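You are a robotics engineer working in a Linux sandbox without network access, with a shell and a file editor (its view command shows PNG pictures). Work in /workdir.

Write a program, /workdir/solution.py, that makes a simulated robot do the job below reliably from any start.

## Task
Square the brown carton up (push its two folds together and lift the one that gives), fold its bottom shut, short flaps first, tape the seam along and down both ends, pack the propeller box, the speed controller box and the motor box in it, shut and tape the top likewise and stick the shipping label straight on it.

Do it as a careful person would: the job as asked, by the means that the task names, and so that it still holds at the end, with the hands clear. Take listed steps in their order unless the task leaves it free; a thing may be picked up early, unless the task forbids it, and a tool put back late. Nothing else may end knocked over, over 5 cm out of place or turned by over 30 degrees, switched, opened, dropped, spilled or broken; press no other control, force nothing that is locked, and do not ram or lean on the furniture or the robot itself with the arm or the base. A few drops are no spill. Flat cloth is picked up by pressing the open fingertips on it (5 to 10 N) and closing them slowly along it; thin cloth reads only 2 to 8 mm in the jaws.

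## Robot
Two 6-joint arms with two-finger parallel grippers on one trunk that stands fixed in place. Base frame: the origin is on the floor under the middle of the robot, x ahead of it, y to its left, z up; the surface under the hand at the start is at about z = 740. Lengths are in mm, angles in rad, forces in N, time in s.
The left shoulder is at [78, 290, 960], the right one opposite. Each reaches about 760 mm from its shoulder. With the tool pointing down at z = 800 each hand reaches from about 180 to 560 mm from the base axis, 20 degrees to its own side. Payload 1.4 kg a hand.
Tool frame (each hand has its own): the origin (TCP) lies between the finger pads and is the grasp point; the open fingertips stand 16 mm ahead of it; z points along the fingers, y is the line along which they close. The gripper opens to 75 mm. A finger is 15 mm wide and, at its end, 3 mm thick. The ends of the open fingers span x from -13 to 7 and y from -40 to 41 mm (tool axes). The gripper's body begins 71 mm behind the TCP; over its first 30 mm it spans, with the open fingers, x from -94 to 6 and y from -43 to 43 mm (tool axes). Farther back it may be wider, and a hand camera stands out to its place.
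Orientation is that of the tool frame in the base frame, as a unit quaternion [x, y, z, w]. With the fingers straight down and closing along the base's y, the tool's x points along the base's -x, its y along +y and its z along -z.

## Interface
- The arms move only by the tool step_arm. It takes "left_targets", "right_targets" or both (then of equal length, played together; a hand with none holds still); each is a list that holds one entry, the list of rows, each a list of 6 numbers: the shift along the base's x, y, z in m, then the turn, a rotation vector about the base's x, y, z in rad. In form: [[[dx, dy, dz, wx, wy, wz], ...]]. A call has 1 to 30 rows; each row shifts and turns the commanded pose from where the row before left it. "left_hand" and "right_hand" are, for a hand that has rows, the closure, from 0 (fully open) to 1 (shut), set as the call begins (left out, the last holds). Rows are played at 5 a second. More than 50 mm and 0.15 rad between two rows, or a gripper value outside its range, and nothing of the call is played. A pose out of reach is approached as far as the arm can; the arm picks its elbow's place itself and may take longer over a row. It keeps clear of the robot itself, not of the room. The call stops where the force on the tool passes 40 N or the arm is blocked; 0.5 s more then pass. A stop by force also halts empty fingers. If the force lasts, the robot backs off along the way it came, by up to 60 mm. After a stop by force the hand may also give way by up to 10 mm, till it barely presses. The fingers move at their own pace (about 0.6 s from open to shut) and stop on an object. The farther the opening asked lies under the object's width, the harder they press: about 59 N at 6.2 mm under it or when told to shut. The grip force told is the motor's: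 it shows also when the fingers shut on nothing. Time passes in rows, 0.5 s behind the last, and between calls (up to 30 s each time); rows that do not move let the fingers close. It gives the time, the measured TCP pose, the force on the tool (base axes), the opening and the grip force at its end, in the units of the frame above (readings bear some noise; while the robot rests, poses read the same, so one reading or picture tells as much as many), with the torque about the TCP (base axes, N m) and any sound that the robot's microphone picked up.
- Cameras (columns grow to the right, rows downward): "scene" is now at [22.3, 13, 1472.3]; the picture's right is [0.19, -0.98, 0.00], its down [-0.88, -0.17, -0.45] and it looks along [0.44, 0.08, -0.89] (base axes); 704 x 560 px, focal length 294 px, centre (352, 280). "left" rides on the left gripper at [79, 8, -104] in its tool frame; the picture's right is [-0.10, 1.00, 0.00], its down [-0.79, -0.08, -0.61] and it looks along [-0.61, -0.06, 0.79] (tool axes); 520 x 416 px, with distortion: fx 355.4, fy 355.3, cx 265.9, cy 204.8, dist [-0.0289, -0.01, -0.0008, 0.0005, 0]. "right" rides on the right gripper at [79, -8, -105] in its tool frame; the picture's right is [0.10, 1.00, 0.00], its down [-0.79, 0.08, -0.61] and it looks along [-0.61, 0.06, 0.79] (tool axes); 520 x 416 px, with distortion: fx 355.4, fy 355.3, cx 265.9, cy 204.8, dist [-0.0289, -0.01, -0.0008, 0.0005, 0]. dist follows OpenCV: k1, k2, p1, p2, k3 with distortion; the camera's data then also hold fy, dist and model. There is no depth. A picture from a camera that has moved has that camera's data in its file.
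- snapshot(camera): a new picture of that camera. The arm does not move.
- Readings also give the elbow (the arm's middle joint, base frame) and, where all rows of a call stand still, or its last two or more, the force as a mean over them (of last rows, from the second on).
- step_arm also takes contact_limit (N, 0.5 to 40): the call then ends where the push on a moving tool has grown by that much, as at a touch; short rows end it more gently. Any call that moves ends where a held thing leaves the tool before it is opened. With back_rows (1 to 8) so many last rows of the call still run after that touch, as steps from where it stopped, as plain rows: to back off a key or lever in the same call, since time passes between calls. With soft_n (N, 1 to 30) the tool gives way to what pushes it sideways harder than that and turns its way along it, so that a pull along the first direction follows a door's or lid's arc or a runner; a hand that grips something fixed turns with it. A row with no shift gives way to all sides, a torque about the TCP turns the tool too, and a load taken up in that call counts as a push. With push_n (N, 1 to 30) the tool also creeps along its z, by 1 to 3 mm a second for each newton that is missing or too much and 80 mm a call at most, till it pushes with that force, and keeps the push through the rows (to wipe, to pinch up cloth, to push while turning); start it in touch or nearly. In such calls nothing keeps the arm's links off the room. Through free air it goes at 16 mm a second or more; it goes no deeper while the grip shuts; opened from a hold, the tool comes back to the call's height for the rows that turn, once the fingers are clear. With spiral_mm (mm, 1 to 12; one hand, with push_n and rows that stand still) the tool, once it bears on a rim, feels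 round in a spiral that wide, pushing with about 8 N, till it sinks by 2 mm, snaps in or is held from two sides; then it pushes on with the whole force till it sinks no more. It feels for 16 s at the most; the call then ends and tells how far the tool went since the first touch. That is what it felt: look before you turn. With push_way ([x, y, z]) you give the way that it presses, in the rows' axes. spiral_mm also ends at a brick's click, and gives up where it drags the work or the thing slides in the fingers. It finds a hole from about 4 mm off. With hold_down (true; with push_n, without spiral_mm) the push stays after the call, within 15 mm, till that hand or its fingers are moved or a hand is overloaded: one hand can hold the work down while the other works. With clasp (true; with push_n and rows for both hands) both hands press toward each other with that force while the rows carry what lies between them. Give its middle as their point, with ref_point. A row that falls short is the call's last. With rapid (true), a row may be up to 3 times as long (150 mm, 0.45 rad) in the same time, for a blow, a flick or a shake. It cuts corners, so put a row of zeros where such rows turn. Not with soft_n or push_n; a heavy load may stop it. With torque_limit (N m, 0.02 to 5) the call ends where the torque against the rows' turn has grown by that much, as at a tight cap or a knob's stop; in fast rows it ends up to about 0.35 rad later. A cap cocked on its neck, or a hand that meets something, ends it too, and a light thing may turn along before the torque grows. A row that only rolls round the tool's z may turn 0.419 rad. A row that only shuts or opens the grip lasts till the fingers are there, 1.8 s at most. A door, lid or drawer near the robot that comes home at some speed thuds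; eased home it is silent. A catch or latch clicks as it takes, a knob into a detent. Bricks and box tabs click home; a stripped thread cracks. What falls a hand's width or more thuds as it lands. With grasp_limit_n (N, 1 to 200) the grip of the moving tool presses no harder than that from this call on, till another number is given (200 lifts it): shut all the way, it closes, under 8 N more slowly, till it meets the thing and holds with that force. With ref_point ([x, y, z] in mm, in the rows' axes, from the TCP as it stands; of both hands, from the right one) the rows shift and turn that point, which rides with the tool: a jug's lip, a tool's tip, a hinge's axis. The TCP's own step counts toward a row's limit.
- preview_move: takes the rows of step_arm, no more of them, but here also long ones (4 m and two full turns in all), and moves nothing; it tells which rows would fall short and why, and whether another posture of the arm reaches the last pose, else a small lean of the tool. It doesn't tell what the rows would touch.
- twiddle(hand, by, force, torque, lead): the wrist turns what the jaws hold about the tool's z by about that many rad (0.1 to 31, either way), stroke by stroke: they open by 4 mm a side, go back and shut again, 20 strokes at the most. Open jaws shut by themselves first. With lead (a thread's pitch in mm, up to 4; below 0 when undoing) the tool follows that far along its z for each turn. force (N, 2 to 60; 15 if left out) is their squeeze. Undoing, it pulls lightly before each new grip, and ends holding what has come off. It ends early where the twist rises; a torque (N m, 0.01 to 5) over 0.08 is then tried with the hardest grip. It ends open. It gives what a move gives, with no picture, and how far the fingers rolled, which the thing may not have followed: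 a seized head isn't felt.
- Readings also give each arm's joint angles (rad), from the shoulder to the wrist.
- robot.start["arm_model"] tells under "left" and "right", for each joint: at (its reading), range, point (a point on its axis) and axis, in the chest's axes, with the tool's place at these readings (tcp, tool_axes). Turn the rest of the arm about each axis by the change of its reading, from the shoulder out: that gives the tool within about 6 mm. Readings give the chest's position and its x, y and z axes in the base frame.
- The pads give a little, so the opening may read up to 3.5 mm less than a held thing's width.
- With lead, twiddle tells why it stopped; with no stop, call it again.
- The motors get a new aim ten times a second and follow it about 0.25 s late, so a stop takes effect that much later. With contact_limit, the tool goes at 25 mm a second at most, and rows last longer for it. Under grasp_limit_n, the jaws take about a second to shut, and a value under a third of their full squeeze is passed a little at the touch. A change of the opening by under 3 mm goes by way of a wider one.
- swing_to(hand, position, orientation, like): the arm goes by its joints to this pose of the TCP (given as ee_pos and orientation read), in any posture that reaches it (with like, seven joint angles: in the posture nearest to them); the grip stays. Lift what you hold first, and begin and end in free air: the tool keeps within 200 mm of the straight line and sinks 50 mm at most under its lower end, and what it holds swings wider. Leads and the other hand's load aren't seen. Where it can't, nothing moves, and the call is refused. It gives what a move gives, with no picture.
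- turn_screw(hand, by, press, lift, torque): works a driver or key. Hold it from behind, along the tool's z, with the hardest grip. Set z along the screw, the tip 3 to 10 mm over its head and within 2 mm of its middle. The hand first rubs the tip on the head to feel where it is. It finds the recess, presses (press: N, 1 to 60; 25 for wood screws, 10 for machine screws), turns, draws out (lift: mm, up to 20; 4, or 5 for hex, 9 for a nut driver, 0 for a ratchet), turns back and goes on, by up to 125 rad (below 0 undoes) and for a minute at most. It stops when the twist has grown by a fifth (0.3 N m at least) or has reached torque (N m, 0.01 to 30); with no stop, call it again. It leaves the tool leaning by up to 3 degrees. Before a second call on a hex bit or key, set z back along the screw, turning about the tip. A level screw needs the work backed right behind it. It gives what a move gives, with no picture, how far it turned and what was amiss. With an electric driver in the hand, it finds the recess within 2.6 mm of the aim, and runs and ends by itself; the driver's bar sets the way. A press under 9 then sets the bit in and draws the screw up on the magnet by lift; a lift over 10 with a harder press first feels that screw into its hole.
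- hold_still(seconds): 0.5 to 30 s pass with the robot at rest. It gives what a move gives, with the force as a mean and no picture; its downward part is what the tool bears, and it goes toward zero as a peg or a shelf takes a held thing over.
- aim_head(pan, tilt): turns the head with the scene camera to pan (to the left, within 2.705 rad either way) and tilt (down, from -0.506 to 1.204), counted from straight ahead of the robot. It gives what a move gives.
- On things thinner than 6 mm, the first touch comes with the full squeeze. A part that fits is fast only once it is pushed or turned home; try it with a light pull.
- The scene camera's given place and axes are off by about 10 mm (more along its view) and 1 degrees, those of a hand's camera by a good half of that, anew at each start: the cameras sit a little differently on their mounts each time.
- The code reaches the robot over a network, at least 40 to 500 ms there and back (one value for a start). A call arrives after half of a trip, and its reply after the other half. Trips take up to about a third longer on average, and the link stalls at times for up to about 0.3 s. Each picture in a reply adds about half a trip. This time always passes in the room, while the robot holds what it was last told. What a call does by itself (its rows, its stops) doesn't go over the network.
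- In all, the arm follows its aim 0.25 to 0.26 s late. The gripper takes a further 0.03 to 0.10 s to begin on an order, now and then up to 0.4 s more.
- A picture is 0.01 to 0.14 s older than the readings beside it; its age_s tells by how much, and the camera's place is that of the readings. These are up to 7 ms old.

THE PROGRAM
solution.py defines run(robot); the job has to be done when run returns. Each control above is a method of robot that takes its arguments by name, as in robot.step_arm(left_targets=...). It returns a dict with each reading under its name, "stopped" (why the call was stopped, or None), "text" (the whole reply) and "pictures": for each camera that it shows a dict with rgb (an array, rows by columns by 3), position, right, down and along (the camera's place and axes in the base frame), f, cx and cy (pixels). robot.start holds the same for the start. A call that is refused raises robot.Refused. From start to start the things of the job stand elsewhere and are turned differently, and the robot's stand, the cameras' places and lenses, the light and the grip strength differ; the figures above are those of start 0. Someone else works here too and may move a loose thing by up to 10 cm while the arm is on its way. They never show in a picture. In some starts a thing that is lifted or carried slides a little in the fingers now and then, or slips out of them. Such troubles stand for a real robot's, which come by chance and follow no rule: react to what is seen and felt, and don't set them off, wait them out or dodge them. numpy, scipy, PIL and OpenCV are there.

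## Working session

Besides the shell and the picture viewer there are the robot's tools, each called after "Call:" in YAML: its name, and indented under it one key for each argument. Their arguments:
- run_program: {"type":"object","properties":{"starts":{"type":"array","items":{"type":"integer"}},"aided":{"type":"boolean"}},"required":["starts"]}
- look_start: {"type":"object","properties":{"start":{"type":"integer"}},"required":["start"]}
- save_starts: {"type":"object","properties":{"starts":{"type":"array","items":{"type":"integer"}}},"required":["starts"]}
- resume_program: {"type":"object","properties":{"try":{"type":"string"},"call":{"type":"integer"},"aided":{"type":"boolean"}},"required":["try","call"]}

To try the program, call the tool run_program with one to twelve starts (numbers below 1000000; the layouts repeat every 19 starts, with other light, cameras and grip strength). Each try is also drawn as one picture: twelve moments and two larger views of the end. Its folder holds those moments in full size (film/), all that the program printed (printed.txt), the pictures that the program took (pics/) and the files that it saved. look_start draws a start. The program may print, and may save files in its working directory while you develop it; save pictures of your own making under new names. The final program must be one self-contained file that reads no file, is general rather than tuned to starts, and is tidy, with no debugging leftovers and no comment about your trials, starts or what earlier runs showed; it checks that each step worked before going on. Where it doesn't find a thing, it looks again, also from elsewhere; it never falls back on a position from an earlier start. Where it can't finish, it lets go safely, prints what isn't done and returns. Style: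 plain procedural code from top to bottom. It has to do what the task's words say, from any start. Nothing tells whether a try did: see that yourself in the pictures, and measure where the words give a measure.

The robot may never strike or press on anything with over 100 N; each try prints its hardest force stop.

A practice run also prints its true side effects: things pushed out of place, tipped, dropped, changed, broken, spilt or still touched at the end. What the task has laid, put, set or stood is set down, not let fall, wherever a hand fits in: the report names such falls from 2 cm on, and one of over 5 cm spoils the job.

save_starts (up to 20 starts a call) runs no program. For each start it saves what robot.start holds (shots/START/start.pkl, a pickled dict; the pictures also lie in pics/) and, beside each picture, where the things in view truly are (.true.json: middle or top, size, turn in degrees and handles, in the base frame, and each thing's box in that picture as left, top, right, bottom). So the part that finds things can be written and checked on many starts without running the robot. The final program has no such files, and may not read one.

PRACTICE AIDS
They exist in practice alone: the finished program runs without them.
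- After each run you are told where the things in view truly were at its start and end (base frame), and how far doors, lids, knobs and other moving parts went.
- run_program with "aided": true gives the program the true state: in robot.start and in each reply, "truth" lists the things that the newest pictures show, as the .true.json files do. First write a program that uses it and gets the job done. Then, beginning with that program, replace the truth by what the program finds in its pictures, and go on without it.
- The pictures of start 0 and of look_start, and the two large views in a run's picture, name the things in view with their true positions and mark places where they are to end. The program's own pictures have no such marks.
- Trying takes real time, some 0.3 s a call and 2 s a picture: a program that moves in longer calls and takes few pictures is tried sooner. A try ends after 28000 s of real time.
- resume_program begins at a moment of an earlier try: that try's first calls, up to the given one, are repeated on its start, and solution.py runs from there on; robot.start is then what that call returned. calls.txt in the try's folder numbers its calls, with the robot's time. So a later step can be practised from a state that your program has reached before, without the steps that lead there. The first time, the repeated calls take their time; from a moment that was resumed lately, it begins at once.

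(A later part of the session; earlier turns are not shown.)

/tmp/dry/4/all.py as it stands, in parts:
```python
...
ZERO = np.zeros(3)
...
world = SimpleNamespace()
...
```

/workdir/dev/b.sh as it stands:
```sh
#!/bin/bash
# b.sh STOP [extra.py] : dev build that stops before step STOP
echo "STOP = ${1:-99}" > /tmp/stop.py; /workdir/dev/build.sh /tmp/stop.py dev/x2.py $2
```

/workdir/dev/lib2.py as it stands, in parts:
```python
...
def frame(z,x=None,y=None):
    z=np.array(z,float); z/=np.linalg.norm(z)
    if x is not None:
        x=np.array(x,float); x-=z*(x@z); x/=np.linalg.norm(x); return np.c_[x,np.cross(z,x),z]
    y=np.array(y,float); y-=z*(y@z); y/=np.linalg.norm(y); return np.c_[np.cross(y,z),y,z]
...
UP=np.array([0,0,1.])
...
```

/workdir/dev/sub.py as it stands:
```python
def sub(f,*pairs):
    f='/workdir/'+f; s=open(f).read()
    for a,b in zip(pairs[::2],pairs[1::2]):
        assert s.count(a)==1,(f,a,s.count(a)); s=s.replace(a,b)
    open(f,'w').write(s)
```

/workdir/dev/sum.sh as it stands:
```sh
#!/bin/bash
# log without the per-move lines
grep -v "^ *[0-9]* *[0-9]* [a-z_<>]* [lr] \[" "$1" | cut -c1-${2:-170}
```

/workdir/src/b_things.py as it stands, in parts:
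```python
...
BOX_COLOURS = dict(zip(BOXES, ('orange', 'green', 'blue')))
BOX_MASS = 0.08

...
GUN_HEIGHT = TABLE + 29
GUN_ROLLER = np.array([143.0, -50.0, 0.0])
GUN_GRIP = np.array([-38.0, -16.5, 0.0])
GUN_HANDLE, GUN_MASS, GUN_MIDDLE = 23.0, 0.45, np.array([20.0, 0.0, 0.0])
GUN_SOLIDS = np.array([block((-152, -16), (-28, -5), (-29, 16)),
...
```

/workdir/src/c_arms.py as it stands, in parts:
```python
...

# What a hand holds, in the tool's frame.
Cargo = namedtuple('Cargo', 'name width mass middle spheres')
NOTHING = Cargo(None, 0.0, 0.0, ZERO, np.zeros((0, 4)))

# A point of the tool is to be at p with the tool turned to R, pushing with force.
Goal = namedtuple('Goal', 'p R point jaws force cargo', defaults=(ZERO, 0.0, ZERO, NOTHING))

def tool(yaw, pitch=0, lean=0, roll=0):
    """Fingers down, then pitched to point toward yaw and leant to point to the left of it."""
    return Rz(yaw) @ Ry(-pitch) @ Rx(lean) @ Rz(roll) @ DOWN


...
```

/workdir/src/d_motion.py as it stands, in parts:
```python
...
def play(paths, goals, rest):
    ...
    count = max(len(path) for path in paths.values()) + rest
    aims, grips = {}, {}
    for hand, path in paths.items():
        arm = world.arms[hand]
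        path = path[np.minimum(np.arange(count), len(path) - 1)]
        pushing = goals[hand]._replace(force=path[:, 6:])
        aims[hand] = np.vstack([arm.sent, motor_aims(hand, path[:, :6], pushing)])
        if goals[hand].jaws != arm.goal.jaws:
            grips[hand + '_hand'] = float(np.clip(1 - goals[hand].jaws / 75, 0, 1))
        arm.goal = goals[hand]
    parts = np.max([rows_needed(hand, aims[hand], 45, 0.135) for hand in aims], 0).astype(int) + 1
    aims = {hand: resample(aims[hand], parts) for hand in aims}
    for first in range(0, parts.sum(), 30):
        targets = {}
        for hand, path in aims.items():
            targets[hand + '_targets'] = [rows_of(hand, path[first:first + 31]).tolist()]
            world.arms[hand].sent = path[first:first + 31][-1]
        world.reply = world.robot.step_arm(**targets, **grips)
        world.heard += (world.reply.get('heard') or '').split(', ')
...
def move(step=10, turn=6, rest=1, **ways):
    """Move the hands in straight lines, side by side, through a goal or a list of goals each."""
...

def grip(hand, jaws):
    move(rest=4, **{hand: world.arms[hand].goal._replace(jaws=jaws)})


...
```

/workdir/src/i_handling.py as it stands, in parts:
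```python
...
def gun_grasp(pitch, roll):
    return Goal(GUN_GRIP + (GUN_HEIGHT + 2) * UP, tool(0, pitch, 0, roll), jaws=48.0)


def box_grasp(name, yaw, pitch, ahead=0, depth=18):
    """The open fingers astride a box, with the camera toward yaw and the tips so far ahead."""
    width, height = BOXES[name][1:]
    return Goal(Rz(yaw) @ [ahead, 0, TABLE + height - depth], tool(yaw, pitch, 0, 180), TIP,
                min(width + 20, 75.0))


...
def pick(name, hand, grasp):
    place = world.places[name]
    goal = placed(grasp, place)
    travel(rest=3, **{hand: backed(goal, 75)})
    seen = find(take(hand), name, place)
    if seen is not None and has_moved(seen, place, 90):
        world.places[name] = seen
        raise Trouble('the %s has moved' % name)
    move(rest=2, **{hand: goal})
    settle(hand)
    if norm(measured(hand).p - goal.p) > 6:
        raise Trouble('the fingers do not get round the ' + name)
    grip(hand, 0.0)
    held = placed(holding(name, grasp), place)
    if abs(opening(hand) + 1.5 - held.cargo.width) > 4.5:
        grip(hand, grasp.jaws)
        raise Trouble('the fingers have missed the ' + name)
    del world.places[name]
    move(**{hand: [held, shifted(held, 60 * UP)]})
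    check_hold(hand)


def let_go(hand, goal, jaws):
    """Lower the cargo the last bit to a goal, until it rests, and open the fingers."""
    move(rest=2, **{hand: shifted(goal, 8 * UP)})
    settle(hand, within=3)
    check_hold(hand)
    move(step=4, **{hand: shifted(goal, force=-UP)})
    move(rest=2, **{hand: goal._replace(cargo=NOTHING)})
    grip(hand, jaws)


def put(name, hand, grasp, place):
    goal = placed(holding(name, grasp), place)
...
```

Call:
run_program:
  starts: [0,3,5,7]
  aided: true

```text
start 0: the program ran to its end; ended at 292 s after 129 calls; force stops 3, the hardest at 42 N; side effects: none; picture: runs/043_start0/film.png
truly, at the start (base frame, mm): brown carton middle [365.0, -80.0, 742.0], turned -90.0 degrees; propeller box middle [365.0, 155.0, 754.0], turned -93.0 degrees; brown carton inside top [323.0, -80.0, 813.0], turned -90.0 degrees; speed controller box middle [222.0, 278.0, 753.0], turned 2.0 degrees; motor box middle [237.0, 108.0, 761.0], turned -65.0 degrees; shipping label middle [468.0, 150.0, 815.0], turned -90.0 degrees; brown carton left bottom flap middle [285.0, -45.0, 748.0], turned to 0.0 degrees (shut 90.0, open 0.0); brown carton left wall middle [365.0, -45.0, 748.0], turned to 2.0 degrees (shut 90.0, open 0.0); brown carton front bottom flap middle [281.0, -80.0, 742.0], turned to 0.0 degrees (shut 90.0, open 0.0); brown carton left top flap middle [445.0, -45.0, 748.0], turned to 0.0 degrees (shut 90.0, open 0.0); brown carton front top flap middle [449.0, -80.0, 742.0], turned to 0.0 degrees (shut 90.0, open 0.0); brown carton back bottom flap middle [281.0, -220.0, 751.0], turned to 0.0 degrees (shut 90.0, open 0.0); brown carton back wall middle [365.0, -220.0, 751.0], turned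 to 178.0 degrees (shut 90.0, open 0.0); brown carton back top flap middle [449.0, -220.0, 751.0], turned to 0.0 degrees (shut 90.0, open 0.0); label feeder middle [501.0, 150.0, 777.0], turned -90.0 degrees; carton leaflet middle [699.0, -150.0, 873.0], turned -90.0 degrees
truly, at the end (base frame, mm): brown carton middle [365.0, -80.0, 742.0], turned -90.0 degrees; propeller box middle [365.0, 155.0, 754.0], turned -93.0 degrees; brown carton inside top [323.0, -80.0, 813.0], turned -90.0 degrees; speed controller box middle [222.0, 278.0, 753.0], turned 2.0 degrees; motor box middle [237.0, 108.0, 761.0], turned -65.0 degrees; shipping label middle [468.0, 150.0, 815.0], turned -90.0 degrees; red tape gun middle [418.0, -451.0, 769.0], turned 11.0 degrees; brown carton right wall middle [365.0, -255.0, 744.0], turned to 2.0 degrees (shut 90.0, open 0.0); brown carton back bottom flap middle [281.0, -220.0, 751.0], turned to 0.0 degrees (shut 90.0, open 0.0); label feeder middle [501.0, 150.0, 777.0], turned -90.0 degrees; brown carton back wall middle [365.0, -220.0, 751.0], turned to 178.0 degrees (shut 90.0, open 0.0); brown carton right top flap middle [445.0, -255.0, 744.0], turned to -0.0 degrees (shut 90.0, open 0.0); brown carton back top flap middle [449.0, -220.0, 751.0], turned to 0.0 degrees (shut 90.0, open 0.0); brown carton front bottom flap middle [281.0, -80.0, 742.0], turned to 0.0 degrees (shut 90.0, open 0.0); brown carton left wall middle [365.0, -45.0, 748.0], turned to 2.0 degrees (shut 90.0, open 0.0); brown carton left bottom flap middle [285.0, -45.0, 748.0], turned to 0.0 degrees (shut 90.0, open 0.0)
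truly, parts that move: brown carton left bottom flap turns from 90 (shut) to 0 (open) degrees: 0 at the start, 0 to 0 on the way, 0 at the end; brown carton left wall turns from 90 (shut) to 0 (open) degrees: 2 at the start, 2 to 2 on the way, 2 at the end; brown carton front bottom flap turns from 90 (shut) to 0 (open) degrees: 0 at the start, 0 to 0 on the way, 0 at the end; brown carton left top flap turns from 90 (shut) to 0 (open) degrees: 0 at the start, 0 to 0 on the way, 0 at the end; brown carton front top flap turns from 90 (shut) to 0 (open) degrees: 0 at the start, 0 to 0 on the way, 0 at the end; brown carton back bottom flap turns from 90 (shut) to 0 (open) degrees: 0 at the start, 0 to 0 on the way, 0 at the end; brown carton back wall turns from 90 (shut) to 0 (open) degrees: 178 at the start, 178 to 178 on the way, 178 at the end; brown carton back top flap turns from 90 (shut) to 0 (open) degrees: 0 at the start, 0 to 0 on the way, 0 at the end

start 3: the program ran to its end; ended at 320 s after 167 calls; force stops 0; side effects: sc props broken; picture: runs/043_start3/film.png
truly, at the start (base frame, mm): brown carton middle [389.0, -181.0, 742.0], turned -90.0 degrees; propeller box middle [486.0, 44.0, 754.0], turned 111.0 degrees; brown carton inside top [347.0, -181.0, 813.0], turned -90.0 degrees; speed controller box middle [393.0, 200.0, 753.0], turned -30.0 degrees; motor box middle [359.0, 25.0, 761.0], turned -96.0 degrees; shipping label middle [587.0, 73.0, 815.0], turned -83.0 degrees; brown carton left bottom flap middle [309.0, -147.0, 748.0], turned to 0.0 degrees (shut 90.0, open 0.0); brown carton front bottom flap middle [306.0, -182.0, 742.0], turned to 0.0 degrees (shut 90.0, open 0.0); brown carton left wall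 middle [389.0, -146.0, 748.0], turned to 2.0 degrees (shut 90.0, open 0.0); brown carton back bottom flap middle [307.0, -322.0, 751.0], turned to 0.0 degrees (shut 90.0, open 0.0); brown carton left top flap middle [469.0, -145.0, 748.0], turned to 0.0 degrees (shut 90.0, open 0.0); brown carton front top flap middle [473.0, -181.0, 742.0], turned to 0.0 degrees (shut 90.0, open 0.0); brown carton back wall middle [390.0, -321.0, 751.0], turned to 178.0 degrees (shut 90.0, open 0.0); brown carton back top flap middle [474.0, -320.0, 751.0], turned to 0.0 degrees (shut 90.0, open 0.0); label feeder middle [620.0, 76.0, 777.0], turned -83.0 degrees; carton leaflet middle [712.0, -230.0, 873.0], turned -84.0 degrees
truly, at the end (base frame, mm): brown carton middle [320.0, -98.0, 859.0], turned -85.0 degrees; propeller box middle [325.0, 131.0, 754.0], turned 120.0 degrees; brown carton inside top [391.0, -92.0, 901.0], turned -85.0 degrees; speed controller box middle [393.0, 200.0, 753.0], turned -30.0 degrees; motor box middle [496.0, 166.0, 761.0], turned -1.0 degrees; shipping label middle [587.0, 73.0, 815.0], turned -83.0 degrees; brown carton right bottom flap middle [401.0, -201.0, 939.0], turned to 1.4 degrees (shut 90.0, open 0.0); brown carton right wall middle [401.0, -201.0, 859.0], turned to 87.2 degrees (shut 90.0, open 0.0); brown carton right top flap middle [401.0, -201.0, 779.0], turned to -0.0 degrees (shut 90.0, open 0.0); brown carton front bottom flap middle [320.0, -98.0, 943.0], turned to 0.1 degrees (shut 90.0, open 0.0); brown carton left bottom flap middle [382.0, 11.0, 939.0], turned to 1.4 degrees (shut 90.0, open 0.0); brown carton left wall middle [382.0, 11.0, 859.0], turned to 87.2 degrees (shut 90.0, open 0.0); brown carton back bottom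 flap middle [463.0, -92.0, 943.0], turned to 0.0 degrees (shut 90.0, open 0.0); brown carton back wall middle [463.0, -92.0, 859.0], turned to 92.8 degrees (shut 90.0, open 0.0); brown carton left top flap middle [382.0, 11.0, 779.0], turned to 0.0 degrees (shut 90.0, open 0.0); brown carton front top flap middle [320.0, -98.0, 775.0], turned to 1.3 degrees (shut 90.0, open 0.0)
truly, parts that move: brown carton left bottom flap turns from 90 (shut) to 0 (open) degrees: 0 at the start, 0 to 4.5 on the way, 1.4 at the end; brown carton front bottom flap turns from 90 (shut) to 0 (open) degrees: 0 at the start, 0 to 0.1 on the way, 0.1 at the end; brown carton left wall turns from 90 (shut) to 0 (open) degrees: 2 at the start, 2 to 135 on the way, 87.2 at the end; brown carton back bottom flap turns from 90 (shut) to 0 (open) degrees: 0 at the start, 0 to 0 on the way, 0 at the end; brown carton left top flap turns from 90 (shut) to 0 (open) degrees: 0 at the start, 0 to 0 on the way, 0 at the end; brown carton front top flap turns from 90 (shut) to 0 (open) degrees: 0 at the start, 0 to 2.2 on the way, 1.3 at the end; brown carton back wall turns from 90 (shut) to 0 (open) degrees: 178 at the start, 45 to 178 on the way, 92.8 at the end; brown carton back top flap turns from 90 (shut) to 0 (open) degrees: 0 at the start, 0 to 0 on the way, 0 at the end

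start 5: the program ran to its end; ended at 463 s after 206 calls; force stops 0; side effects: none; picture: runs/043_start5/film.png
truly, at the start (base frame, mm): brown carton middle [479.0, -141.0, 742.0], turned -120.0 degrees; propeller box middle [445.0, 117.0, 754.0], turned -127.0 degrees; brown carton inside top [442.0, -120.0, 813.0], turned -120.0 degrees; speed controller box middle [306.0, 222.0, 753.0], turned 121.0 degrees; motor box middle [292.0, 31.0, 761.0], turned -178.0 degrees; shipping label middle [554.0, 93.0, 815.0], turned -84.0 degrees; brown carton back bottom flap middle [337.0, -221.0, 751.0], turned to 0.0 degrees (shut 90.0, open 0.0); brown carton front bottom flap middle [406.0, -99.0, 742.0], turned to 0.0 degrees (shut 90.0, open 0.0); brown carton back wall middle [409.0, -262.0, 751.0], turned to 178.0 degrees (shut 90.0, open 0.0); brown carton left bottom flap middle [427.0, -71.0, 748.0], turned to 0.0 degrees (shut 90.0, open 0.0); brown carton left wall middle [496.0, -110.0, 748.0], turned to 2.0 degrees (shut 90.0, open 0.0); brown carton back top flap middle [482.0, -304.0, 751.0], turned to 0.0 degrees (shut 90.0, open 0.0); brown carton front top flap middle [552.0, -183.0, 742.0], turned to 0.0 degrees (shut 90.0, open 0.0); brown carton left top flap middle [566.0, -150.0, 748.0], turned to 0.0 degrees (shut 90.0, open 0.0); label feeder middle [586.0, 96.0, 777.0], turned -84.0 degrees; red tape gun middle [413.0, -485.0, 769.0], turned 13.0 degrees
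truly, at the end (base frame, mm): brown carton middle [409.0, -113.0, 859.0], turned -85.0 degrees; propeller box middle [454.0, 231.0, 754.0], turned -119.0 degrees; brown carton inside top [480.0, -107.0, 901.0], turned -85.0 degrees; speed controller box middle [306.0, 222.0, 753.0], turned 121.0 degrees; motor box middle [292.0, 31.0, 761.0], turned -178.0 degrees; shipping label middle [554.0, 93.0, 815.0], turned -84.0 degrees; brown carton right bottom flap middle [489.0, -218.0, 939.0], turned to 1.5 degrees (shut 90.0, open 0.0); brown carton right wall middle [489.0, -219.0, 859.0], turned to 85.6 degrees (shut 90.0, open 0.0); brown carton front bottom flap middle [409.0, -113.0, 943.0], turned to 0.1 degrees (shut 90.0, open 0.0); brown carton right top flap middle [489.0, -219.0, 779.0], turned to -0.0 degrees (shut 90.0, open 0.0); brown carton left bottom flap middle [472.0, -6.0, 939.0], turned to 0.2 degrees (shut 90.0, open 0.0); red tape gun middle [421.0, -718.0, 769.0], turned 11.0 degrees; brown carton left wall middle [472.0, -6.0, 859.0], turned to 85.6 degrees (shut 90.0, open 0.0); brown carton front top flap middle [409.0, -113.0, 775.0], turned to 1.5 degrees (shut 90.0, open 0.0); brown carton back bottom flap middle [552.0, -112.0, 943.0], turned to 0.0 degrees (shut 90.0, open 0.0); label feeder middle [586.0, 96.0, 777.0], turned -84.0 degrees
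truly, parts that move: brown carton back bottom flap turns from 90 (shut) to 0 (open) degrees: 0 at the start, 0 to 0 on the way, 0 at the end; brown carton front bottom flap turns from 90 (shut) to 0 (open) degrees: 0 at the start, 0 to 0.1 on the way, 0.1 at the end; brown carton back wall turns from 90 (shut) to 0 (open) degrees: 178 at the start, 45 to 178 on the way, 94.4 at the end; brown carton left bottom flap turns from 90 (shut) to 0 (open) degrees: 0 at the start, 0 to 0.2 on the way, 0.2 at the end; brown carton left wall turns from 90 (shut) to 0 (open) degrees: 2 at the start, 2 to 135 on the way, 85.6 at the end; brown carton back top flap turns from 90 (shut) to 0 (open) degrees: 0 at the start, 0 to 0 on the way, 0 at the end; brown carton front top flap turns from 90 (shut) to 0 (open) degrees: 0 at the start, 0 to 1.5 on the way, 1.5 at the end; brown carton left top flap turns from 90 (shut) to 0 (open) degrees: 0 at the start, 0 to 0 on the way, 0 at the end

start 7: the program ran to its end; ended at 172 s after 97 calls; force stops 0; side effects: none; picture: runs/043_start7/film.png
truly, at the start (base frame, mm): brown carton middle [365.0, -230.0, 742.0], turned -90.0 degrees; propeller box middle [365.0, 5.0, 754.0], turned -93.0 degrees; brown carton inside top [323.0, -230.0, 813.0], turned -90.0 degrees; speed controller box middle [335.0, 151.0, 753.0], turned 175.0 degrees; motor box middle [234.0, -67.0, 761.0], turned 27.0 degrees; shipping label middle [468.0, 0.0, 815.0], turned -90.0 degrees; brown carton left bottom flap middle [285.0, -195.0, 748.0], turned to 0.0 degrees (shut 90.0, open 0.0); brown carton front bottom flap middle [281.0, -230.0, 742.0], turned to 0.0 degrees (shut 90.0, open 0.0); brown carton left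 wall middle [365.0, -195.0, 748.0], turned to 2.0 degrees (shut 90.0, open 0.0); brown carton back bottom flap middle [281.0, -370.0, 751.0], turned to 0.0 degrees (shut 90.0, open 0.0); brown carton back wall middle [365.0, -370.0, 751.0], turned to 178.0 degrees (shut 90.0, open 0.0); brown carton left top flap middle [445.0, -195.0, 748.0], turned to 0.0 degrees (shut 90.0, open 0.0); brown carton front top flap middle [449.0, -230.0, 742.0], turned to 0.0 degrees (shut 90.0, open 0.0); brown carton back top flap middle [449.0, -370.0, 751.0], turned to 0.0 degrees (shut 90.0, open 0.0); label feeder middle [501.0, 0.0, 777.0], turned -90.0 degrees; red tape gun middle [389.0, -591.0, 769.0], turned 10.0 degrees
truly, at the end (base frame, mm): brown carton middle [365.0, -230.0, 742.0], turned -90.0 degrees; propeller box middle [365.0, 5.0, 754.0], turned -93.0 degrees; brown carton inside top [323.0, -230.0, 813.0], turned -90.0 degrees; speed controller box middle [335.0, 151.0, 753.0], turned 175.0 degrees; motor box middle [234.0, -67.0, 761.0], turned 27.0 degrees; shipping label middle [468.0, 0.0, 815.0], turned -90.0 degrees; brown carton back bottom flap middle [281.0, -370.0, 751.0], turned to 0.0 degrees (shut 90.0, open 0.0); brown carton back wall middle [365.0, -370.0, 751.0], turned to 178.0 degrees (shut 90.0, open 0.0); brown carton back top flap middle [449.0, -370.0, 751.0], turned to 0.0 degrees (shut 90.0, open 0.0); red tape gun middle [389.0, -591.0, 769.0], turned 10.0 degrees; brown carton front bottom flap middle [281.0, -230.0, 742.0], turned to 0.0 degrees (shut 90.0, open 0.0); brown carton left bottom flap middle [285.0, -195.0, 748.0], turned to 0.0 degrees (shut 90.0, open 0.0); brown carton left wall middle [365.0, -195.0, 748.0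], turned to 2.0 degrees (shut 90.0, open 0.0); brown carton front top flap middle [449.0, -230.0, 742.0], turned to 0.0 degrees (shut 90.0, open 0.0); brown carton left top flap middle [445.0, -195.0, 748.0], turned to 0.0 degrees (shut 90.0, open 0.0); label feeder middle [501.0, 0.0, 777.0], turned -90.0 degrees
truly, parts that move: brown carton left bottom flap turns from 90 (shut) to 0 (open) degrees: 0 at the start, 0 to 0 on the way, 0 at the end; brown carton front bottom flap turns from 90 (shut) to 0 (open) degrees: 0 at the start, 0 to 0 on the way, 0 at the end; brown carton left wall turns from 90 (shut) to 0 (open) degrees: 2 at the start, 2 to 2 on the way, 2 at the end; brown carton back bottom flap turns from 90 (shut) to 0 (open) degrees: 0 at the start, 0 to 0 on the way, 0 at the end; brown carton back wall turns from 90 (shut) to 0 (open) degrees: 178 at the start, 178 to 178 on the way, 178 at the end; brown carton left top flap turns from 90 (shut) to 0 (open) degrees: 0 at the start, 0 to 0 on the way, 0 at the end; brown carton front top flap turns from 90 (shut) to 0 (open) degrees: 0 at the start, 0 to 0 on the way, 0 at the end; brown carton back top flap turns from 90 (shut) to 0 (open) degrees: 0 at the start, 0 to 0 on the way, 0 at the end
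```

```bash
cd /workdir; for s in 0 7 3; do echo == $s; dev/sum.sh runs/043_start$s/out.txt 170 | head -70; done
```

```text
== 0
STEP 0 find the things cpu 1
   3    FIND scene tape gun [ 404.6 -431.4    9.4] q 0.81 err [15.6  9.6 -0.6]
   5    FIND scene leaflet [ 643.1 -139.3    0. ] q 0.50 err None
   6    FIND scene label feeder [530.6 173.2  -0.2] q 0.59 err [29.6 23.2 -0.2]
   7    FIND scene propeller box [387.8 178.4 -93.6] q 0.68 err [22.8 23.4 -0.6]
   8    FIND scene speed controller box [241.5 305.6   1.8] q 0.61 err [19.5 27.6 -0.2]
   9    FIND scene motor box [255.3 130.8 -65.1] q 0.62 err [18.3 22.8 -0.1]
  63    FIND scene tape gun [ 382.1 -440.4    9.9] q 0.76 err [-6.9  0.6 -0.1]
  64    FIND scene leaflet [ 603.6 -155.     0.1] q 0.49 err None
  65    FIND scene label feeder [500.7 145.7   0. ] q 0.54 err [-0.3 -4.3  0. ]
  66    FIND scene propeller box [365.1 152.4 -93.5] q 0.63 err [ 0.1 -2.6 -0.5]
  67    FIND scene speed controller box [222.8 275.6   1. ] q 0.55 err [ 0.8 -2.4 -1. ]
  68    FIND scene motor box [238.2 107.4 -65.1] q 0.58 err [ 1.2 -0.6 -0.1]
CHECKPOINT step 1 call 69
STEP 1 square the carton up cpu 16
  69  >> arrange squaring
      ease max -0.26 at [ 361.6 -150.9   -0.8], n>0.7: 0 of 1
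      ease max 1.10 at [ 385. -345.  -20.], n>0.7: 46 of 768
  69  >> carry 0 squaring
      ease max 1.25 at [ 385. -145.   20.], n>0.7: 62 of 75
  69  >> put_aside tape gun
  69  >> relocate tape gun
  70    FIND scene tape gun [ 382.1 -440.6   10.1] q 0.76 err [-6.9  0.4  0.1]
  70  >> pick tape gun right
  72    FIND right tape gun [ 380.2 -441.9    9.8] q 0.83 err [-8.8 -0.9 -0.2]
      !! stopped in row 3 (right hand): the force on the tool passed its limit at 42 N (the readings are from after the stop); the commanded pose is now the measured one
PRINT square the carton up: stopped in row 3 (right hand): the force on the tool passed its limit at 42 N (the readings are from after the stop); the commanded pose is no
  77  >> withdraw
  83    SEEN T0 [ 361.1 -150.7   -0.8] wall 2 flaps [ 1 -1  0  0  0  0  0  0] q 0.5420357223571283
        TRUE T0 [ 364.9 -150.     0.1] wall 2 flaps [0 0 0 0 0 0 0 0] known 11100110 res 0.7 err [-3.7 -0.8 -0.9]
  83  >> arrange squaring
      ease max -0.24 at [ 361.1 -150.7   -0.8], n>0.7: 0 of 1
      ease max 1.10 at [ 385. -345.  -20.], n>0.7: 46 of 768
  83  >> carry 0 squaring
      ease max 1.25 at [ 385. -145.   20.], n>0.7: 62 of 75
  83  >> put_aside tape gun
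  83  >> relocate tape gun
  84    FIND scene tape gun [ 382.8 -440.1    9.9] q 0.75 err [-6.2  0.9 -0.1]
  84  >> pick tape gun right
  86    FIND right tape gun [ 380.1 -441.6    9.9] q 0.91 err [-8.9 -0.6 -0.1]
PRINT square the carton up: the fingers do not get round the tape gun
  91  >> withdraw
  97    SEEN T0 [ 360.9 -150.7   -0.8] wall 2 flaps [ 2 -1  1  0  0  0  0  0] q 0.5380244042929521
        TRUE T0 [ 364.9 -150.     0.1] wall 2 flaps [2 0 0 0 0 0 0 0] known 01110110 res 0.7 err [-4.  -0.7 -0.8]
  97  >> arrange squaring
      ease max -0.22 at [ 360.9 -150.7   -0.8], n>0.7: 0 of 1
      ease max 1.10 at [ 385. -345.  -20.], n>0.7: 46 of 768
  97  >> carry 0 squaring
      ease max 1.25 at [ 385. -170.   20.], n>0.7: 62 of 75
  97  >> put_aside tape gun
  97  >> relocate tape gun
  98    FIND scene tape gun [ 407.1 -450.4   11.2] q 0.77 err [-6.9 -0.4  0.2]
  98  >> pick tape gun right
 100    FIND right tape gun [ 404.2 -451.    12.2] q 0.75 err [-9.8 -1.   1.2]
      !! stopped in row 3 (right hand): the force on the tool passed its limit at 41 N (the readings are from after the stop); the commanded pose is now the measured one
PRINT square the carton up: stopped in row 3 (right hand): the force on the tool passed its limit at 41 N (the readings are from after the stop); the commanded pose is no
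 102  >> withdraw
 108    SEEN T0 [ 360.7 -150.6   -0.7] wall 2 flaps [ 2 -1  1  0  0  0 -1  0] q 0.5393146479650128
        TRUE T0 [ 364.9 -150.     0.1] wall 2 flaps [ 0 -1  0  0  0  0  0  0] known 10110110 res 2.0 err [-4.3 -0.7 -0.8]
 108  >> arrange squaring
      ease max -0.20 at [ 360.7 -150.6   -0.7], n>0.7: 0 of 1
      ease max 1.10 at [ 385. -345.  -20.], n>0.7: 46 of 768
 108  >> carry 0 squaring
      ease max 1.25 at [ 385. -170.   10.], n>0.7: 62 of 75
 108  >> put_aside tape gun
 108  >> relocate tape gun
 109    FIND scene tape gun [ 407.6 -450.4   11.2] q 0.76 err [-6.4 -0.4 -0.8]
 109  >> pick tape gun right
 111    FIND right tape gun [ 404.6 -450.9   11.6] q 0.88 err [-9.4 -0.9 -0.4]
PRINT square the carton up: the fingers do not get round the tape gun
== 7
STEP 0 find the things cpu 0
   3    FIND scene tape gun [ 394.3 -605.3   10.9] q 0.76 err [  5.3 -14.3   0.9]
   5    FIND scene leaflet [ 618.4 -318.     1. ] q 0.41 err None
   6    FIND scene label feeder [506.7  -7.7   0.8] q 0.51 err [ 5.7 -7.7  0.8]
   7    FIND scene propeller box [368.6  -2.6 -93. ] q 0.62 err [ 3.6 -7.6  0. ]
   8    FIND scene speed controller box [339.  143.5 175.5] q 0.44 err [ 4.  -7.5  0.5]
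   9    FIND scene motor box [236.  -77.2  28. ] q 0.50 err [  2.  -10.2   1. ]
  62    FIND scene tape gun [ 381.5 -590.7   10.2] q 0.72 err [-7.5  0.3  0.2]
  63    FIND scene leaflet [ 599. -307.    0.] q 0.38 err None
  64    FIND scene label feeder [493.1  -3.6  -0.2] q 0.49 err [-7.9 -3.6 -0.2]
  65    FIND scene propeller box [357.3   2.1 -93.1] q 0.61 err [-7.7 -2.9 -0.1]
  66    FIND scene speed controller box [328.5 146.8 176. ] q 0.42 err [-6.5 -4.2  1. ]
  67    FIND scene motor box [226.4 -71.5  27.5] q 0.50 err [-7.6 -4.5  0.5]
CHECKPOINT step 1 call 68
STEP 1 square the carton up cpu 15
  68  >> arrange squaring
      ease max -0.03 at [ 356.4 -301.7   -0.2], n>0.7: 0 of 1
      ease max -0.05 at [ 385. -345.  -20.], n>0.7: 0 of 768
  68  >> carry 0 squaring
PRINT square the carton up: there is no place for the carton
  68  >> withdraw
  74    SEEN T0 [ 356.2 -301.5   -0.2] wall 2 flaps [ 1 -1  0  0  0  0  0  0] q 0.49421566695075897
        TRUE T0 [ 365. -300.    0.] wall 2 flaps [ 0 -1  0  0  0  0  0  0] known 10111011 res 0.7 err [-8.8 -1.5 -0.2]
  74  >> arrange squaring
      ease max -0.01 at [ 356.2 -301.5   -0.2], n>0.7: 0 of 1
      ease max -0.05 at [ 385. -345.  -20.], n>0.7: 0 of 768
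  74  >> carry 0 squaring
PRINT square the carton up: there is no place for the carton
  74  >> withdraw
  80    SEEN T0 [ 356.  -301.3   -0.1] wall 2 flaps [ 2 -1  0  0  0  0  1  0] q 0.4851257648700322
        TRUE T0 [ 365. -300.   -0.] wall 2 flaps [ 0 -1  0  0  0  0  0  0] known 10111011 res 0.8 err [-9.  -1.3 -0.1]
  80  >> arrange squaring
      ease max -0.01 at [ 356.  -301.3   -0.1], n>0.7: 0 of 1
      ease max -0.05 at [ 385. -345.  -20.], n>0.7: 0 of 768
  80  >> carry 0 squaring
PRINT square the carton up: there is no place for the carton
  80  >> withdraw
  86    SEEN T0 [ 355.8 -301.2    0. ] wall 2 flaps [ 2 -1  0  1  1  0  1  0] q 0.4874080959397748
        TRUE T0 [ 365. -300.   -0.] wall 2 flaps [ 0 -1  0  0  0  0  0  0] known 10111011 res 1.3 err [-9.2 -1.1  0. ]
  86  >> arrange squaring
      ease max 0.01 at [ 355.8 -301.2    0. ], n>0.7: 0 of 1
      ease max -0.05 at [ 385. -345.  -20.], n>0.7: 0 of 768
  86  >> carry 0 squaring
PRINT square the carton up: there is no place for the carton
  86  >> withdraw
  92    SEEN T0 [ 355.5 -301.1    0.1] wall 2 flaps [ 3 -2  0  1  1  0  1 -1] q 0.48411571524447294
        TRUE T0 [ 365. -300.   -0.] wall 2 flaps [ 0 -2  0  0  0  0  0  0] known 10111011 res 1.6 err [-9.5 -1.1  0.1]
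  92  >> arrange squaring
      ease max 0.03 at [ 355.5 -301.1    0.1], n>0.7: 0 of 1
      ease max -0.05 at [ 385. -345.  -20.], n>0.7: 0 of 768
  92  >> carry 0 squaring
PRINT square the carton up: there is no place for the carton
GAVE UP square the carton up
  92  >> withdraw
END time 172 calls 97 cpu 27
== 3
STEP 0 find the things cpu 1
   3    FIND scene tape gun [ 582.9 -534.7    4.8] q 0.53 err [-11.1  27.3   1.8]
   5    FIND scene leaflet None q 0.15 err None
   7    FIND scene leaflet [ 603.8 -234.5    8. ] q 0.28 err None
   9    FIND scene label feeder [603.3  74.6   7.5] q 0.48 err None
  10    FIND scene propeller box [474.4  41.9 111.1] q 0.58 err [-11.6  -2.1   0.1]
  11    FIND scene speed controller box [388.6 190.4 -29.5] q 0.47 err [-4.4 -9.6  0.5]
  12    FIND scene motor box [356.1  24.4 -94.5] q 0.45 err [-2.9 -0.6  1.5]
  66    FIND scene tape gun [ 581.2 -567.7    1.9] q 0.69 err [-12.8  -5.7  -1.1]
  67    FIND scene leaflet [ 613.8 -254.     5.5] q 0.23 err None
  68    FIND scene label feeder [618.   63.    5.2] q 0.58 err None
  69    FIND scene propeller box [483.5  32.6 110.6] q 0.62 err [ -2.5 -11.4  -0.4]
  70    FIND scene speed controller box [397.3 189.  -31.2] q 0.55 err [  4.3 -11.   -1.2]
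  71    FIND scene motor box [360.8  18.6 -96.2] q 0.54 err [ 1.8 -6.4 -0.2]
CHECKPOINT step 1 call 72
STEP 1 square the carton up cpu 18
  72  >> arrange squaring
      ease max 1.10 at [ 384.6 -256.2   -0.9], n>0.7: 1 of 1
  72  >> put_aside motor box
  72  >> relocate motor box
  73    FIND scene motor box [360.4  18.6 -95.6] q 0.54 err [ 1.4 -6.4  0.4]
  73  >> pick motor box left
  75    FIND left motor box [359.6  21.3 -97.2] q 0.72 err [ 0.6 -3.7 -1.2]
  80  >> put motor box left [500. 160.   0.]
      << relocate True
      << put_aside True
  89    FIND scene speed controller box [398.2 188.4 -31.2] q 0.55 err [  5.2 -11.6  -1.2]
  89    FIND scene motor box [498.2 154.   -0.9] q 0.61 err [  2.2 -12.    0.1]
  89    FIND scene tape gun [ 579.7 -567.2    2.1] q 0.71 err [-14.3  -5.2  -0.9]
  89    SEEN T0 [ 384.7 -256.1   -0.7] wall 2 flaps [2 0 0 0 0 1 1 1] q 0.585934212198338
        TRUE T0 [ 389.9 -251.1    0.5] wall 2 flaps [0 0 0 0 0 1 0 0] known 10111011 res 0.7 err [-5.1 -5.  -1.2]
      ease max 1.25 at [ 384.7 -256.1   -0.7], n>0.7: 1 of 1
  89  >> put_aside propeller box
  89  >> relocate propeller box
  90    FIND scene propeller box [483.4  32.8 110.6] q 0.62 err [ -2.6 -11.2  -0.4]
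  90  >> pick propeller box right
  92    FIND right propeller box [490.2  37.6 109.5] q 0.60 err [ 4.2 -6.4 -1.5]
      HEARD crack
  97  >> put propeller box right [325. 125. 120.]
      << relocate True
      << put_aside True
 106    FIND scene speed controller box [397.7 188.7 -31.1] q 0.54 err [  4.7 -11.3  -1.1]
 106    FIND scene motor box [498.2 154.   -0.9] q 0.61 err [  2.2 -12.    0.1]
 106    FIND scene tape gun [ 580.2 -567.2    2. ] q 0.69 err [-13.8  -5.2  -1. ]
 106    SEEN T0 [ 384.6 -256.1   -0.6] wall 2 flaps [3 0 0 0 0 1 1 1] q 0.5824730508434174
        TRUE T0 [ 389.9 -251.1    0.5] wall 2 flaps [0 0 0 0 0 1 0 0] known 10111011 res 0.7 err [-5.3 -5.  -1.1]
      ease max 1.25 at [ 384.6 -256.1   -0.6], n>0.7: 1 of 1
      << arrange [15, 0, 0]
 139    FIND scene speed controller box [397.6 188.9 -31.2] q 0.54 err [  4.6 -11.1  -1.2]
 139    FIND scene motor box [498.2 154.   -0.9] q 0.61 err [  2.2 -12.    0.1]
 139    FIND scene tape gun [ 579.7 -566.7    2.4] q 0.75 err [-14.3  -4.7  -0.6]
 139    SEEN T0 [ 386.  -195.1   -0.7] wall 85 flaps [ 3  1 -1  0  0  1  2  2] q 0.5890955230862496
        TRUE T0 [ 389.2 -190.2    0.3] wall 84 flaps [0 0 0 0 0 0 0 0] known 11111111 res 1.0 err [-3.2 -5.  -0.9]
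CHECKPOINT step 2 call 140
STEP 2 stand it on its head cpu 26
      ease max 1.25 at [ 385. -170.  -10.], n>0.7: 110 of 768
      ease max 1.25 at [ 385. -195.    0.], n>0.7: 57 of 151
 140  >> carry 0
      ease max 1.25 at [ 385. -320.  -10.], n>0.7: 72 of 122
 153    FIND scene speed controller box [397.5 188.9 -31.4] q 0.54 err [  4.5 -11.1  -1.4]
 153    FIND scene motor box [498.2 154.   -0.9] q 0.61 err [  2.2 -12.    0.1]
 153    FIND scene tape gun [ 580.4 -566.5    2.6] q 0.74 err [-13.6  -4.5  -0.4]
 153    SEEN T0 [ 428.  -144.9   -6.5] wall 85 flaps [ 2  2 -1  0  0  1  2  2] q 0.5927073847835486
        TRUE T0 [ 430.9 -139.2   -5.5] wall 84 flaps [0 0 0 0 0 0 0 2] known 11111110 res 0.9 err [-2.9 -5.8 -1. ]
      ease max 1.25 at [ 385. -170.  -10.], n>0.7: 110 of 768
      ease max 1.25 at [ 385. -195.    0.], n>0.7: 58 of 152
 153  >> carry 1
      ease max 1.24 at [ 385. -145.  -10.], n>0.7: 26 of 94
 166    FIND scene motor box [498.2 154.   -0.9] q 0.60 err [  2.2 -12.    0.1]
 166    SEEN T1 [ 391.1 -101.     4.2] wall 87 flaps [2 4 2 2 1 0 2 2] q 0.546213414166276
```

```bash
cd /workdir && sed -n '/^  70  >> pick/,/withdraw/p;/^  84  >> pick/,/withdraw/p' runs/043_start0/out.txt | cut -c1-170; dev/sum.sh runs/043_start5/out.txt 150 | grep -v "FIND scene" | head -70
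```

```text
  70  >> pick tape gun right
  71  157 pick r [ 348. -464.  846.] e [ 0.2 -4.4  2.2] [-0.6 -0.   0.2] F [ 0.5  1.  -0.5] w48
  72    FIND right tape gun [ 380.2 -441.9    9.8] q 0.83 err [-8.8 -0.9 -0.2]
  73  161 pick r [ 348. -464.  771.] e [-3.4 -2.8 15.9] [-0.3  0.7  0.5] F [ 1.4 -0.1 -8.1] w48
  74  163 settle r [ 348. -464.  771.] e [-2.3 -2.9 15. ] [-0.2  0.4  0.4] F [ 1.3  0.  -7.4] w48
  75  164 settle r [ 348. -464.  771.] e [-2.2 -2.2 13.8] [-0.2  0.5  0.5] F [ 1.2 -0.2 -7.1] w48
  76  166 settle r [ 348. -464.  771.] e [-5.3 -0.3  9.1] [ 0.2  1.2 -0.1] F [ 1.3 -0.1 -4.7] w48
      !! stopped in row 3 (right hand): the force on the tool passed its limit at 42 N (the readings are from after the stop); the commanded pose is now the measured one
  77  167 settle r [ 348. -464.  771.] e [-3.  -2.1 16.3] [-0.4  0.6 -0.2] F [0. 0. 0.] w48
PRINT square the carton up: stopped in row 3 (right hand): the force on the tool passed its limit at 42 N (the readings are from after the stop); the commanded pose is no
  77  >> withdraw
  84  >> pick tape gun right
  85  189 pick r [ 348. -463.  846.] e [-1.4  3.1 -8.2] [ 0.9  0.  -0. ] F [-0.2  0.2  4.8] w48
  86    FIND right tape gun [ 380.1 -441.6    9.9] q 0.91 err [-8.9 -0.6 -0.1]
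  87  193 pick r [ 348. -463.  771.] e [-10.2   7.1   7.1] [2.  2.5 0.8] F [ 1.5 -1.6 -4.6] w48
  88  195 settle r [ 348. -463.  771.] e [-12.8   6.5   5.2] [1.8 2.8 0.1] F [ 1.9 -1.  -3. ] w48
  89  196 settle r [ 348. -463.  771.] e [-12.1   6.4   4.4] [1.8 2.7 0.2] F [ 1.8 -1.  -2.7] w48
  90  198 settle r [ 348. -463.  771.] e [-11.2   6.8   4.3] [1.7 2.5 0.2] F [ 1.5 -1.3 -2.9] w48
  91  199 settle r [ 348. -463.  771.] e [-10.8   6.3   3.8] [1.5 2.3 0.3] F [ 1.3 -1.1 -2.5] w48
PRINT square the carton up: the fingers do not get round the tape gun
  91  >> withdraw
STEP 0 find the things cpu 1
CHECKPOINT step 1 call 69
STEP 1 square the carton up cpu 15
  69  >> arrange squaring
      ease max -2.79 at [ 455.6 -204.6  -30.7], n>0.7: 0 of 1
      ease max 1.10 at [ 385. -345.  -20.], n>0.7: 96 of 768
  69  >> carry 0 squaring
      ease max 1.10 at [ 385. -345.  -20.], n>0.7: 111 of 165
  69  >> put_aside tape gun
  69  >> relocate tape gun
  70  >> pick tape gun right
  72    FIND right tape gun [ 422.8 -486.3   12.1] q 0.90 err [ 9.8 -1.3 -0.9]
  77  >> put tape gun right [ 425. -720.   10.]
      << relocate True
      << put_aside True
  87    SEEN T0 [ 454.9 -204.1  -30.4] wall 2 flaps [ 1 -1  1  1  1  0  0  0] q 0.5272720095878644
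        TRUE T0 [ 444.2 -201.8  -29.8] wall 2 flaps [ 0 -1  0  1  0  0  0  0] known 10101110 res 1.2 err [10.6 -2.4 -0.6]
      ease max 1.25 at [ 385. -320.  -20.], n>0.7: 113 of 165
  87  >> put_aside propeller box
  87  >> relocate propeller box
  88  >> pick propeller box left
  90    FIND left propeller box [ 462.7  118.3 -128.2] q 0.39 err [17.7  1.3 -1.2]
  96  >> put propeller box left [ 465.  230. -120.]
      << relocate True
      << put_aside True
 106    SEEN T0 [ 454.5 -204.   -30.3] wall 2 flaps [ 2 -1  1  1  1  0 -1 -1] q 0.5363209872344812
        TRUE T0 [ 444.2 -201.8  -29.8] wall 2 flaps [ 0 -1  0  1  0  0  0 -1] known 10101110 res 1.4 err [10.3 -2.2 -0.5]
      ease max 1.25 at [ 385. -345.  -20.], n>0.7: 113 of 165
 121    SEEN T0 [ 441.6 -248.2   -1.7] wall 2 flaps [ 3 -1  1  2  2  0 -1 -1] q 0.5249481591750096
        TRUE T0 [ 432.2 -245.1   -1.3] wall 2 flaps [ 0 -1  0  0  2  0  0 -1] known 10110110 res 1.7 err [ 9.4 -3.1 -0.3]
      ease max 1.23 at [ 441.6 -248.2   -1.7], n>0.7: 1 of 1
      << arrange [28, -12, 0]
 154    SEEN T0 [ 447.2 -180.3   -1. ] wall 87 flaps [3 0 1 2 2 0 0 0] q 0.538861016617005
        TRUE T0 [ 436.1 -176.4   -0.3] wall 87 flaps [0 0 0 0 2 0 0 0] known 11110110 res 1.1 err [11.1 -3.8 -0.6]
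CHECKPOINT step 2 call 155
STEP 2 stand it on its head cpu 31
      ease max 1.25 at [ 385. -170.  -10.], n>0.7: 87 of 768
      ease max 1.25 at [ 385. -220.    0.], n>0.7: 46 of 129
 155  >> carry 0
      ease max 1.25 at [ 385. -195.  -20.], n>0.7: 126 of 180
 167    SEEN T0 [ 484.1 -170.8    2.6] wall 85 flaps [3 1 1 2 2 0 0 1] q 0.541138553229934
        TRUE T0 [ 472.8 -166.5    3.1] wall 84 flaps [0 0 0 0 2 0 0 1] known 11110110 res 0.8 err [11.3 -4.3 -0.5]
      ease max 1.25 at [ 385. -170.  -10.], n>0.7: 89 of 768
      ease max 1.25 at [ 385. -220.    0.], n>0.7: 47 of 129
 167  >> carry 0
      ease max 1.25 at [ 385. -195.  -20.], n>0.7: 118 of 177
 180    SEEN T0 [ 482.7 -171.     2. ] wall 84 flaps [3 2 0 2 2 0 0 1] q 0.5396944676843941
        TRUE T0 [ 471.1 -166.4    2.4] wall 84 flaps [0 0 0 0 2 0 0 1] known 11110110 res 0.6 err [11.5 -4.6 -0.5]
      ease max 1.25 at [ 385. -170.  -10.], n>0.7: 90 of 768
      ease max 1.25 at [ 385. -220.    0.], n>0.7: 46 of 130
 180  >> carry 0
      ease max 1.25 at [ 385. -195.  -20.], n>0.7: 117 of 177
 192    SEEN T0 [ 482.8 -169.6    2.1] wall 84 flaps [2 2 0 1 2 0 0 1] q 0.5410726216277421
        TRUE T0 [ 471.3 -165.2    2.5] wall 84 flaps [0 0 0 0 2 0 0 1] known 11110110 res 1.1 err [11.4 -4.3 -0.4]
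      ease max 1.25 at [ 385. -170.  -10.], n>0.7: 89 of 768
      ease max 1.25 at [ 385. -220.    0.], n>0.7: 46 of 129
 192  >> carry 1
      ease max 0.26 at [ 385. -170.  -10.], n>0.7: 0 of 60
 205    SEEN T1 [ 492.2 -117.3    4.4] wall 86 flaps [2 2 1 2 3 1 0 1] q 0.5391654191924266
        TRUE T1 [ 480.5 -112.5    4.7] wall 86 flaps [0 2 0 0 2 0 0 1] known 11111100 res 0.9 err [11.8 -4.8 -0.3]
CHECKPOINT step 3 call 206
END time 463 calls 206 cpu 64
```

View /workdir/runs/043_start0/film.png

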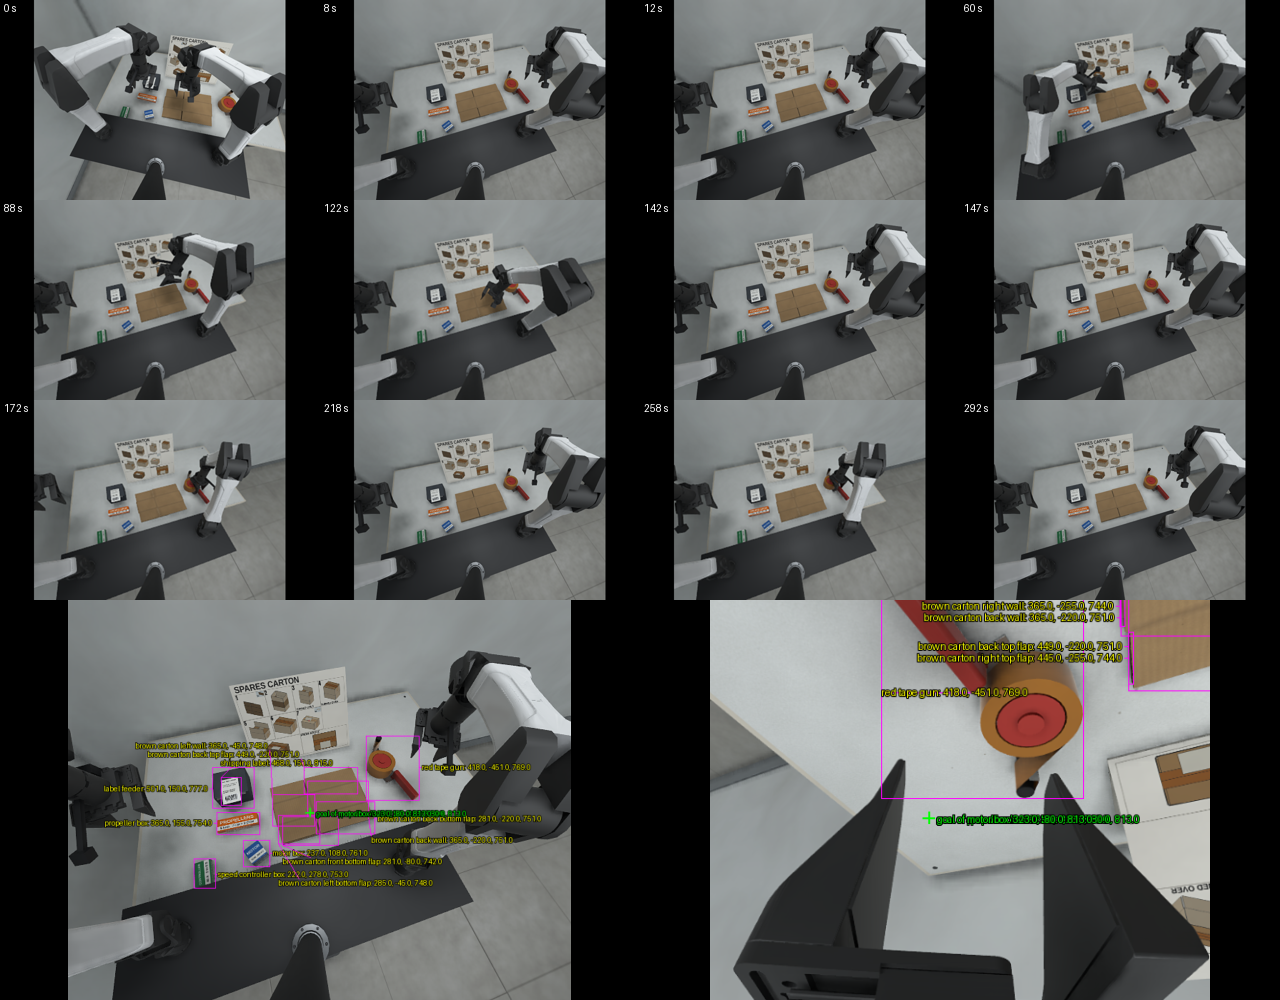

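```bash
cd /workdir && cat dev/sub.py
python3 - <<'E'
exec(open('dev/sub.py').read())
sub('src/c_arms.py', """# What a hand holds, in the tool's frame.""", """# What a hand holds, in the tool's frame.""",
"""# A point of the tool is to be at p with the tool turned to R, pushing with force.
Goal = namedtuple('Goal', 'p R point jaws force cargo', defaults=(ZERO, 0.0, ZERO, NOTHING))""",
"""# A point of the tool is to be at p with the tool turned to R, pushing with force.
Goal = namedtuple('Goal', 'p R point jaws force cargo squeeze', defaults=(ZERO, 0.0, ZERO, NOTHING, 200))""")
sub('src/d_motion.py', """            grips[hand + '_hand'] = float(np.clip(1 - goals[hand].jaws / 75, 0, 1))
""", """            grips[hand + '_hand'] = float(np.clip(1 - goals[hand].jaws / 75, 0, 1))
            grips['grasp_limit_n'] = min(goals[hand].squeeze for hand in paths)
""", """def grip(hand, jaws):
    move(rest=4, **{hand: world.arms[hand].goal._replace(jaws=jaws)})""", """def grip(hand, jaws, squeeze=200):
    move(rest=4 if squeeze == 200 else 7, **{hand: world.arms[hand].goal._replace(jaws=jaws, squeeze=squeeze)})""")
sub('src/b_things.py', "BOX_MASS = 0.08", "BOX_MASS, BOX_SQUEEZE = 0.08, 15", "GUN_GRIP = np.array([-38.0, -16.5, 0.0])\n", "")
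sub('src/i_handling.py', """    return Goal(GUN_GRIP + (GUN_HEIGHT + 2) * UP, tool(0, pitch, 0, roll), jaws=48.0)""",
"""    \"\"\"The open fingers astride the handle, as near to the roll as their backs allow.\"\"\"
    return Goal(np.array([-38 if roll else -54, -16.5, GUN_HEIGHT + 2]), tool(0, pitch, 0, roll), jaws=48.0)""",
"""                min(width + 20, 75.0))""", """                min(width + 20, 75.0), squeeze=BOX_SQUEEZE)""",
"""    grip(hand, 0.0)
    held""", """    grip(hand, 0.0, grasp.squeeze)
    held""", """    grip(hand, jaws)


def put(""", """    grip(hand, jaws, goal.squeeze)


def put(""")
E
grep -n "GUN_GRIP" src/*.py; grep -n "def gunpose\|def grabgun\|GRIP\|def gun" dev/lib2.py dev/e2[0-5].py dev/e19.py | head; dev/b.sh 6
```

```text
def sub(f,*pairs):
    f='/workdir/'+f; s=open(f).read()
    for a,b in zip(pairs[::2],pairs[1::2]):
        assert s.count(a)==1,(f,a,s.count(a)); s=s.replace(a,b)
    open(f,'w').write(s)
dev/lib2.py:168:def gunpose():
dev/lib2.py:186:def guncheck():
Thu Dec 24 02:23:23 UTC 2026
```

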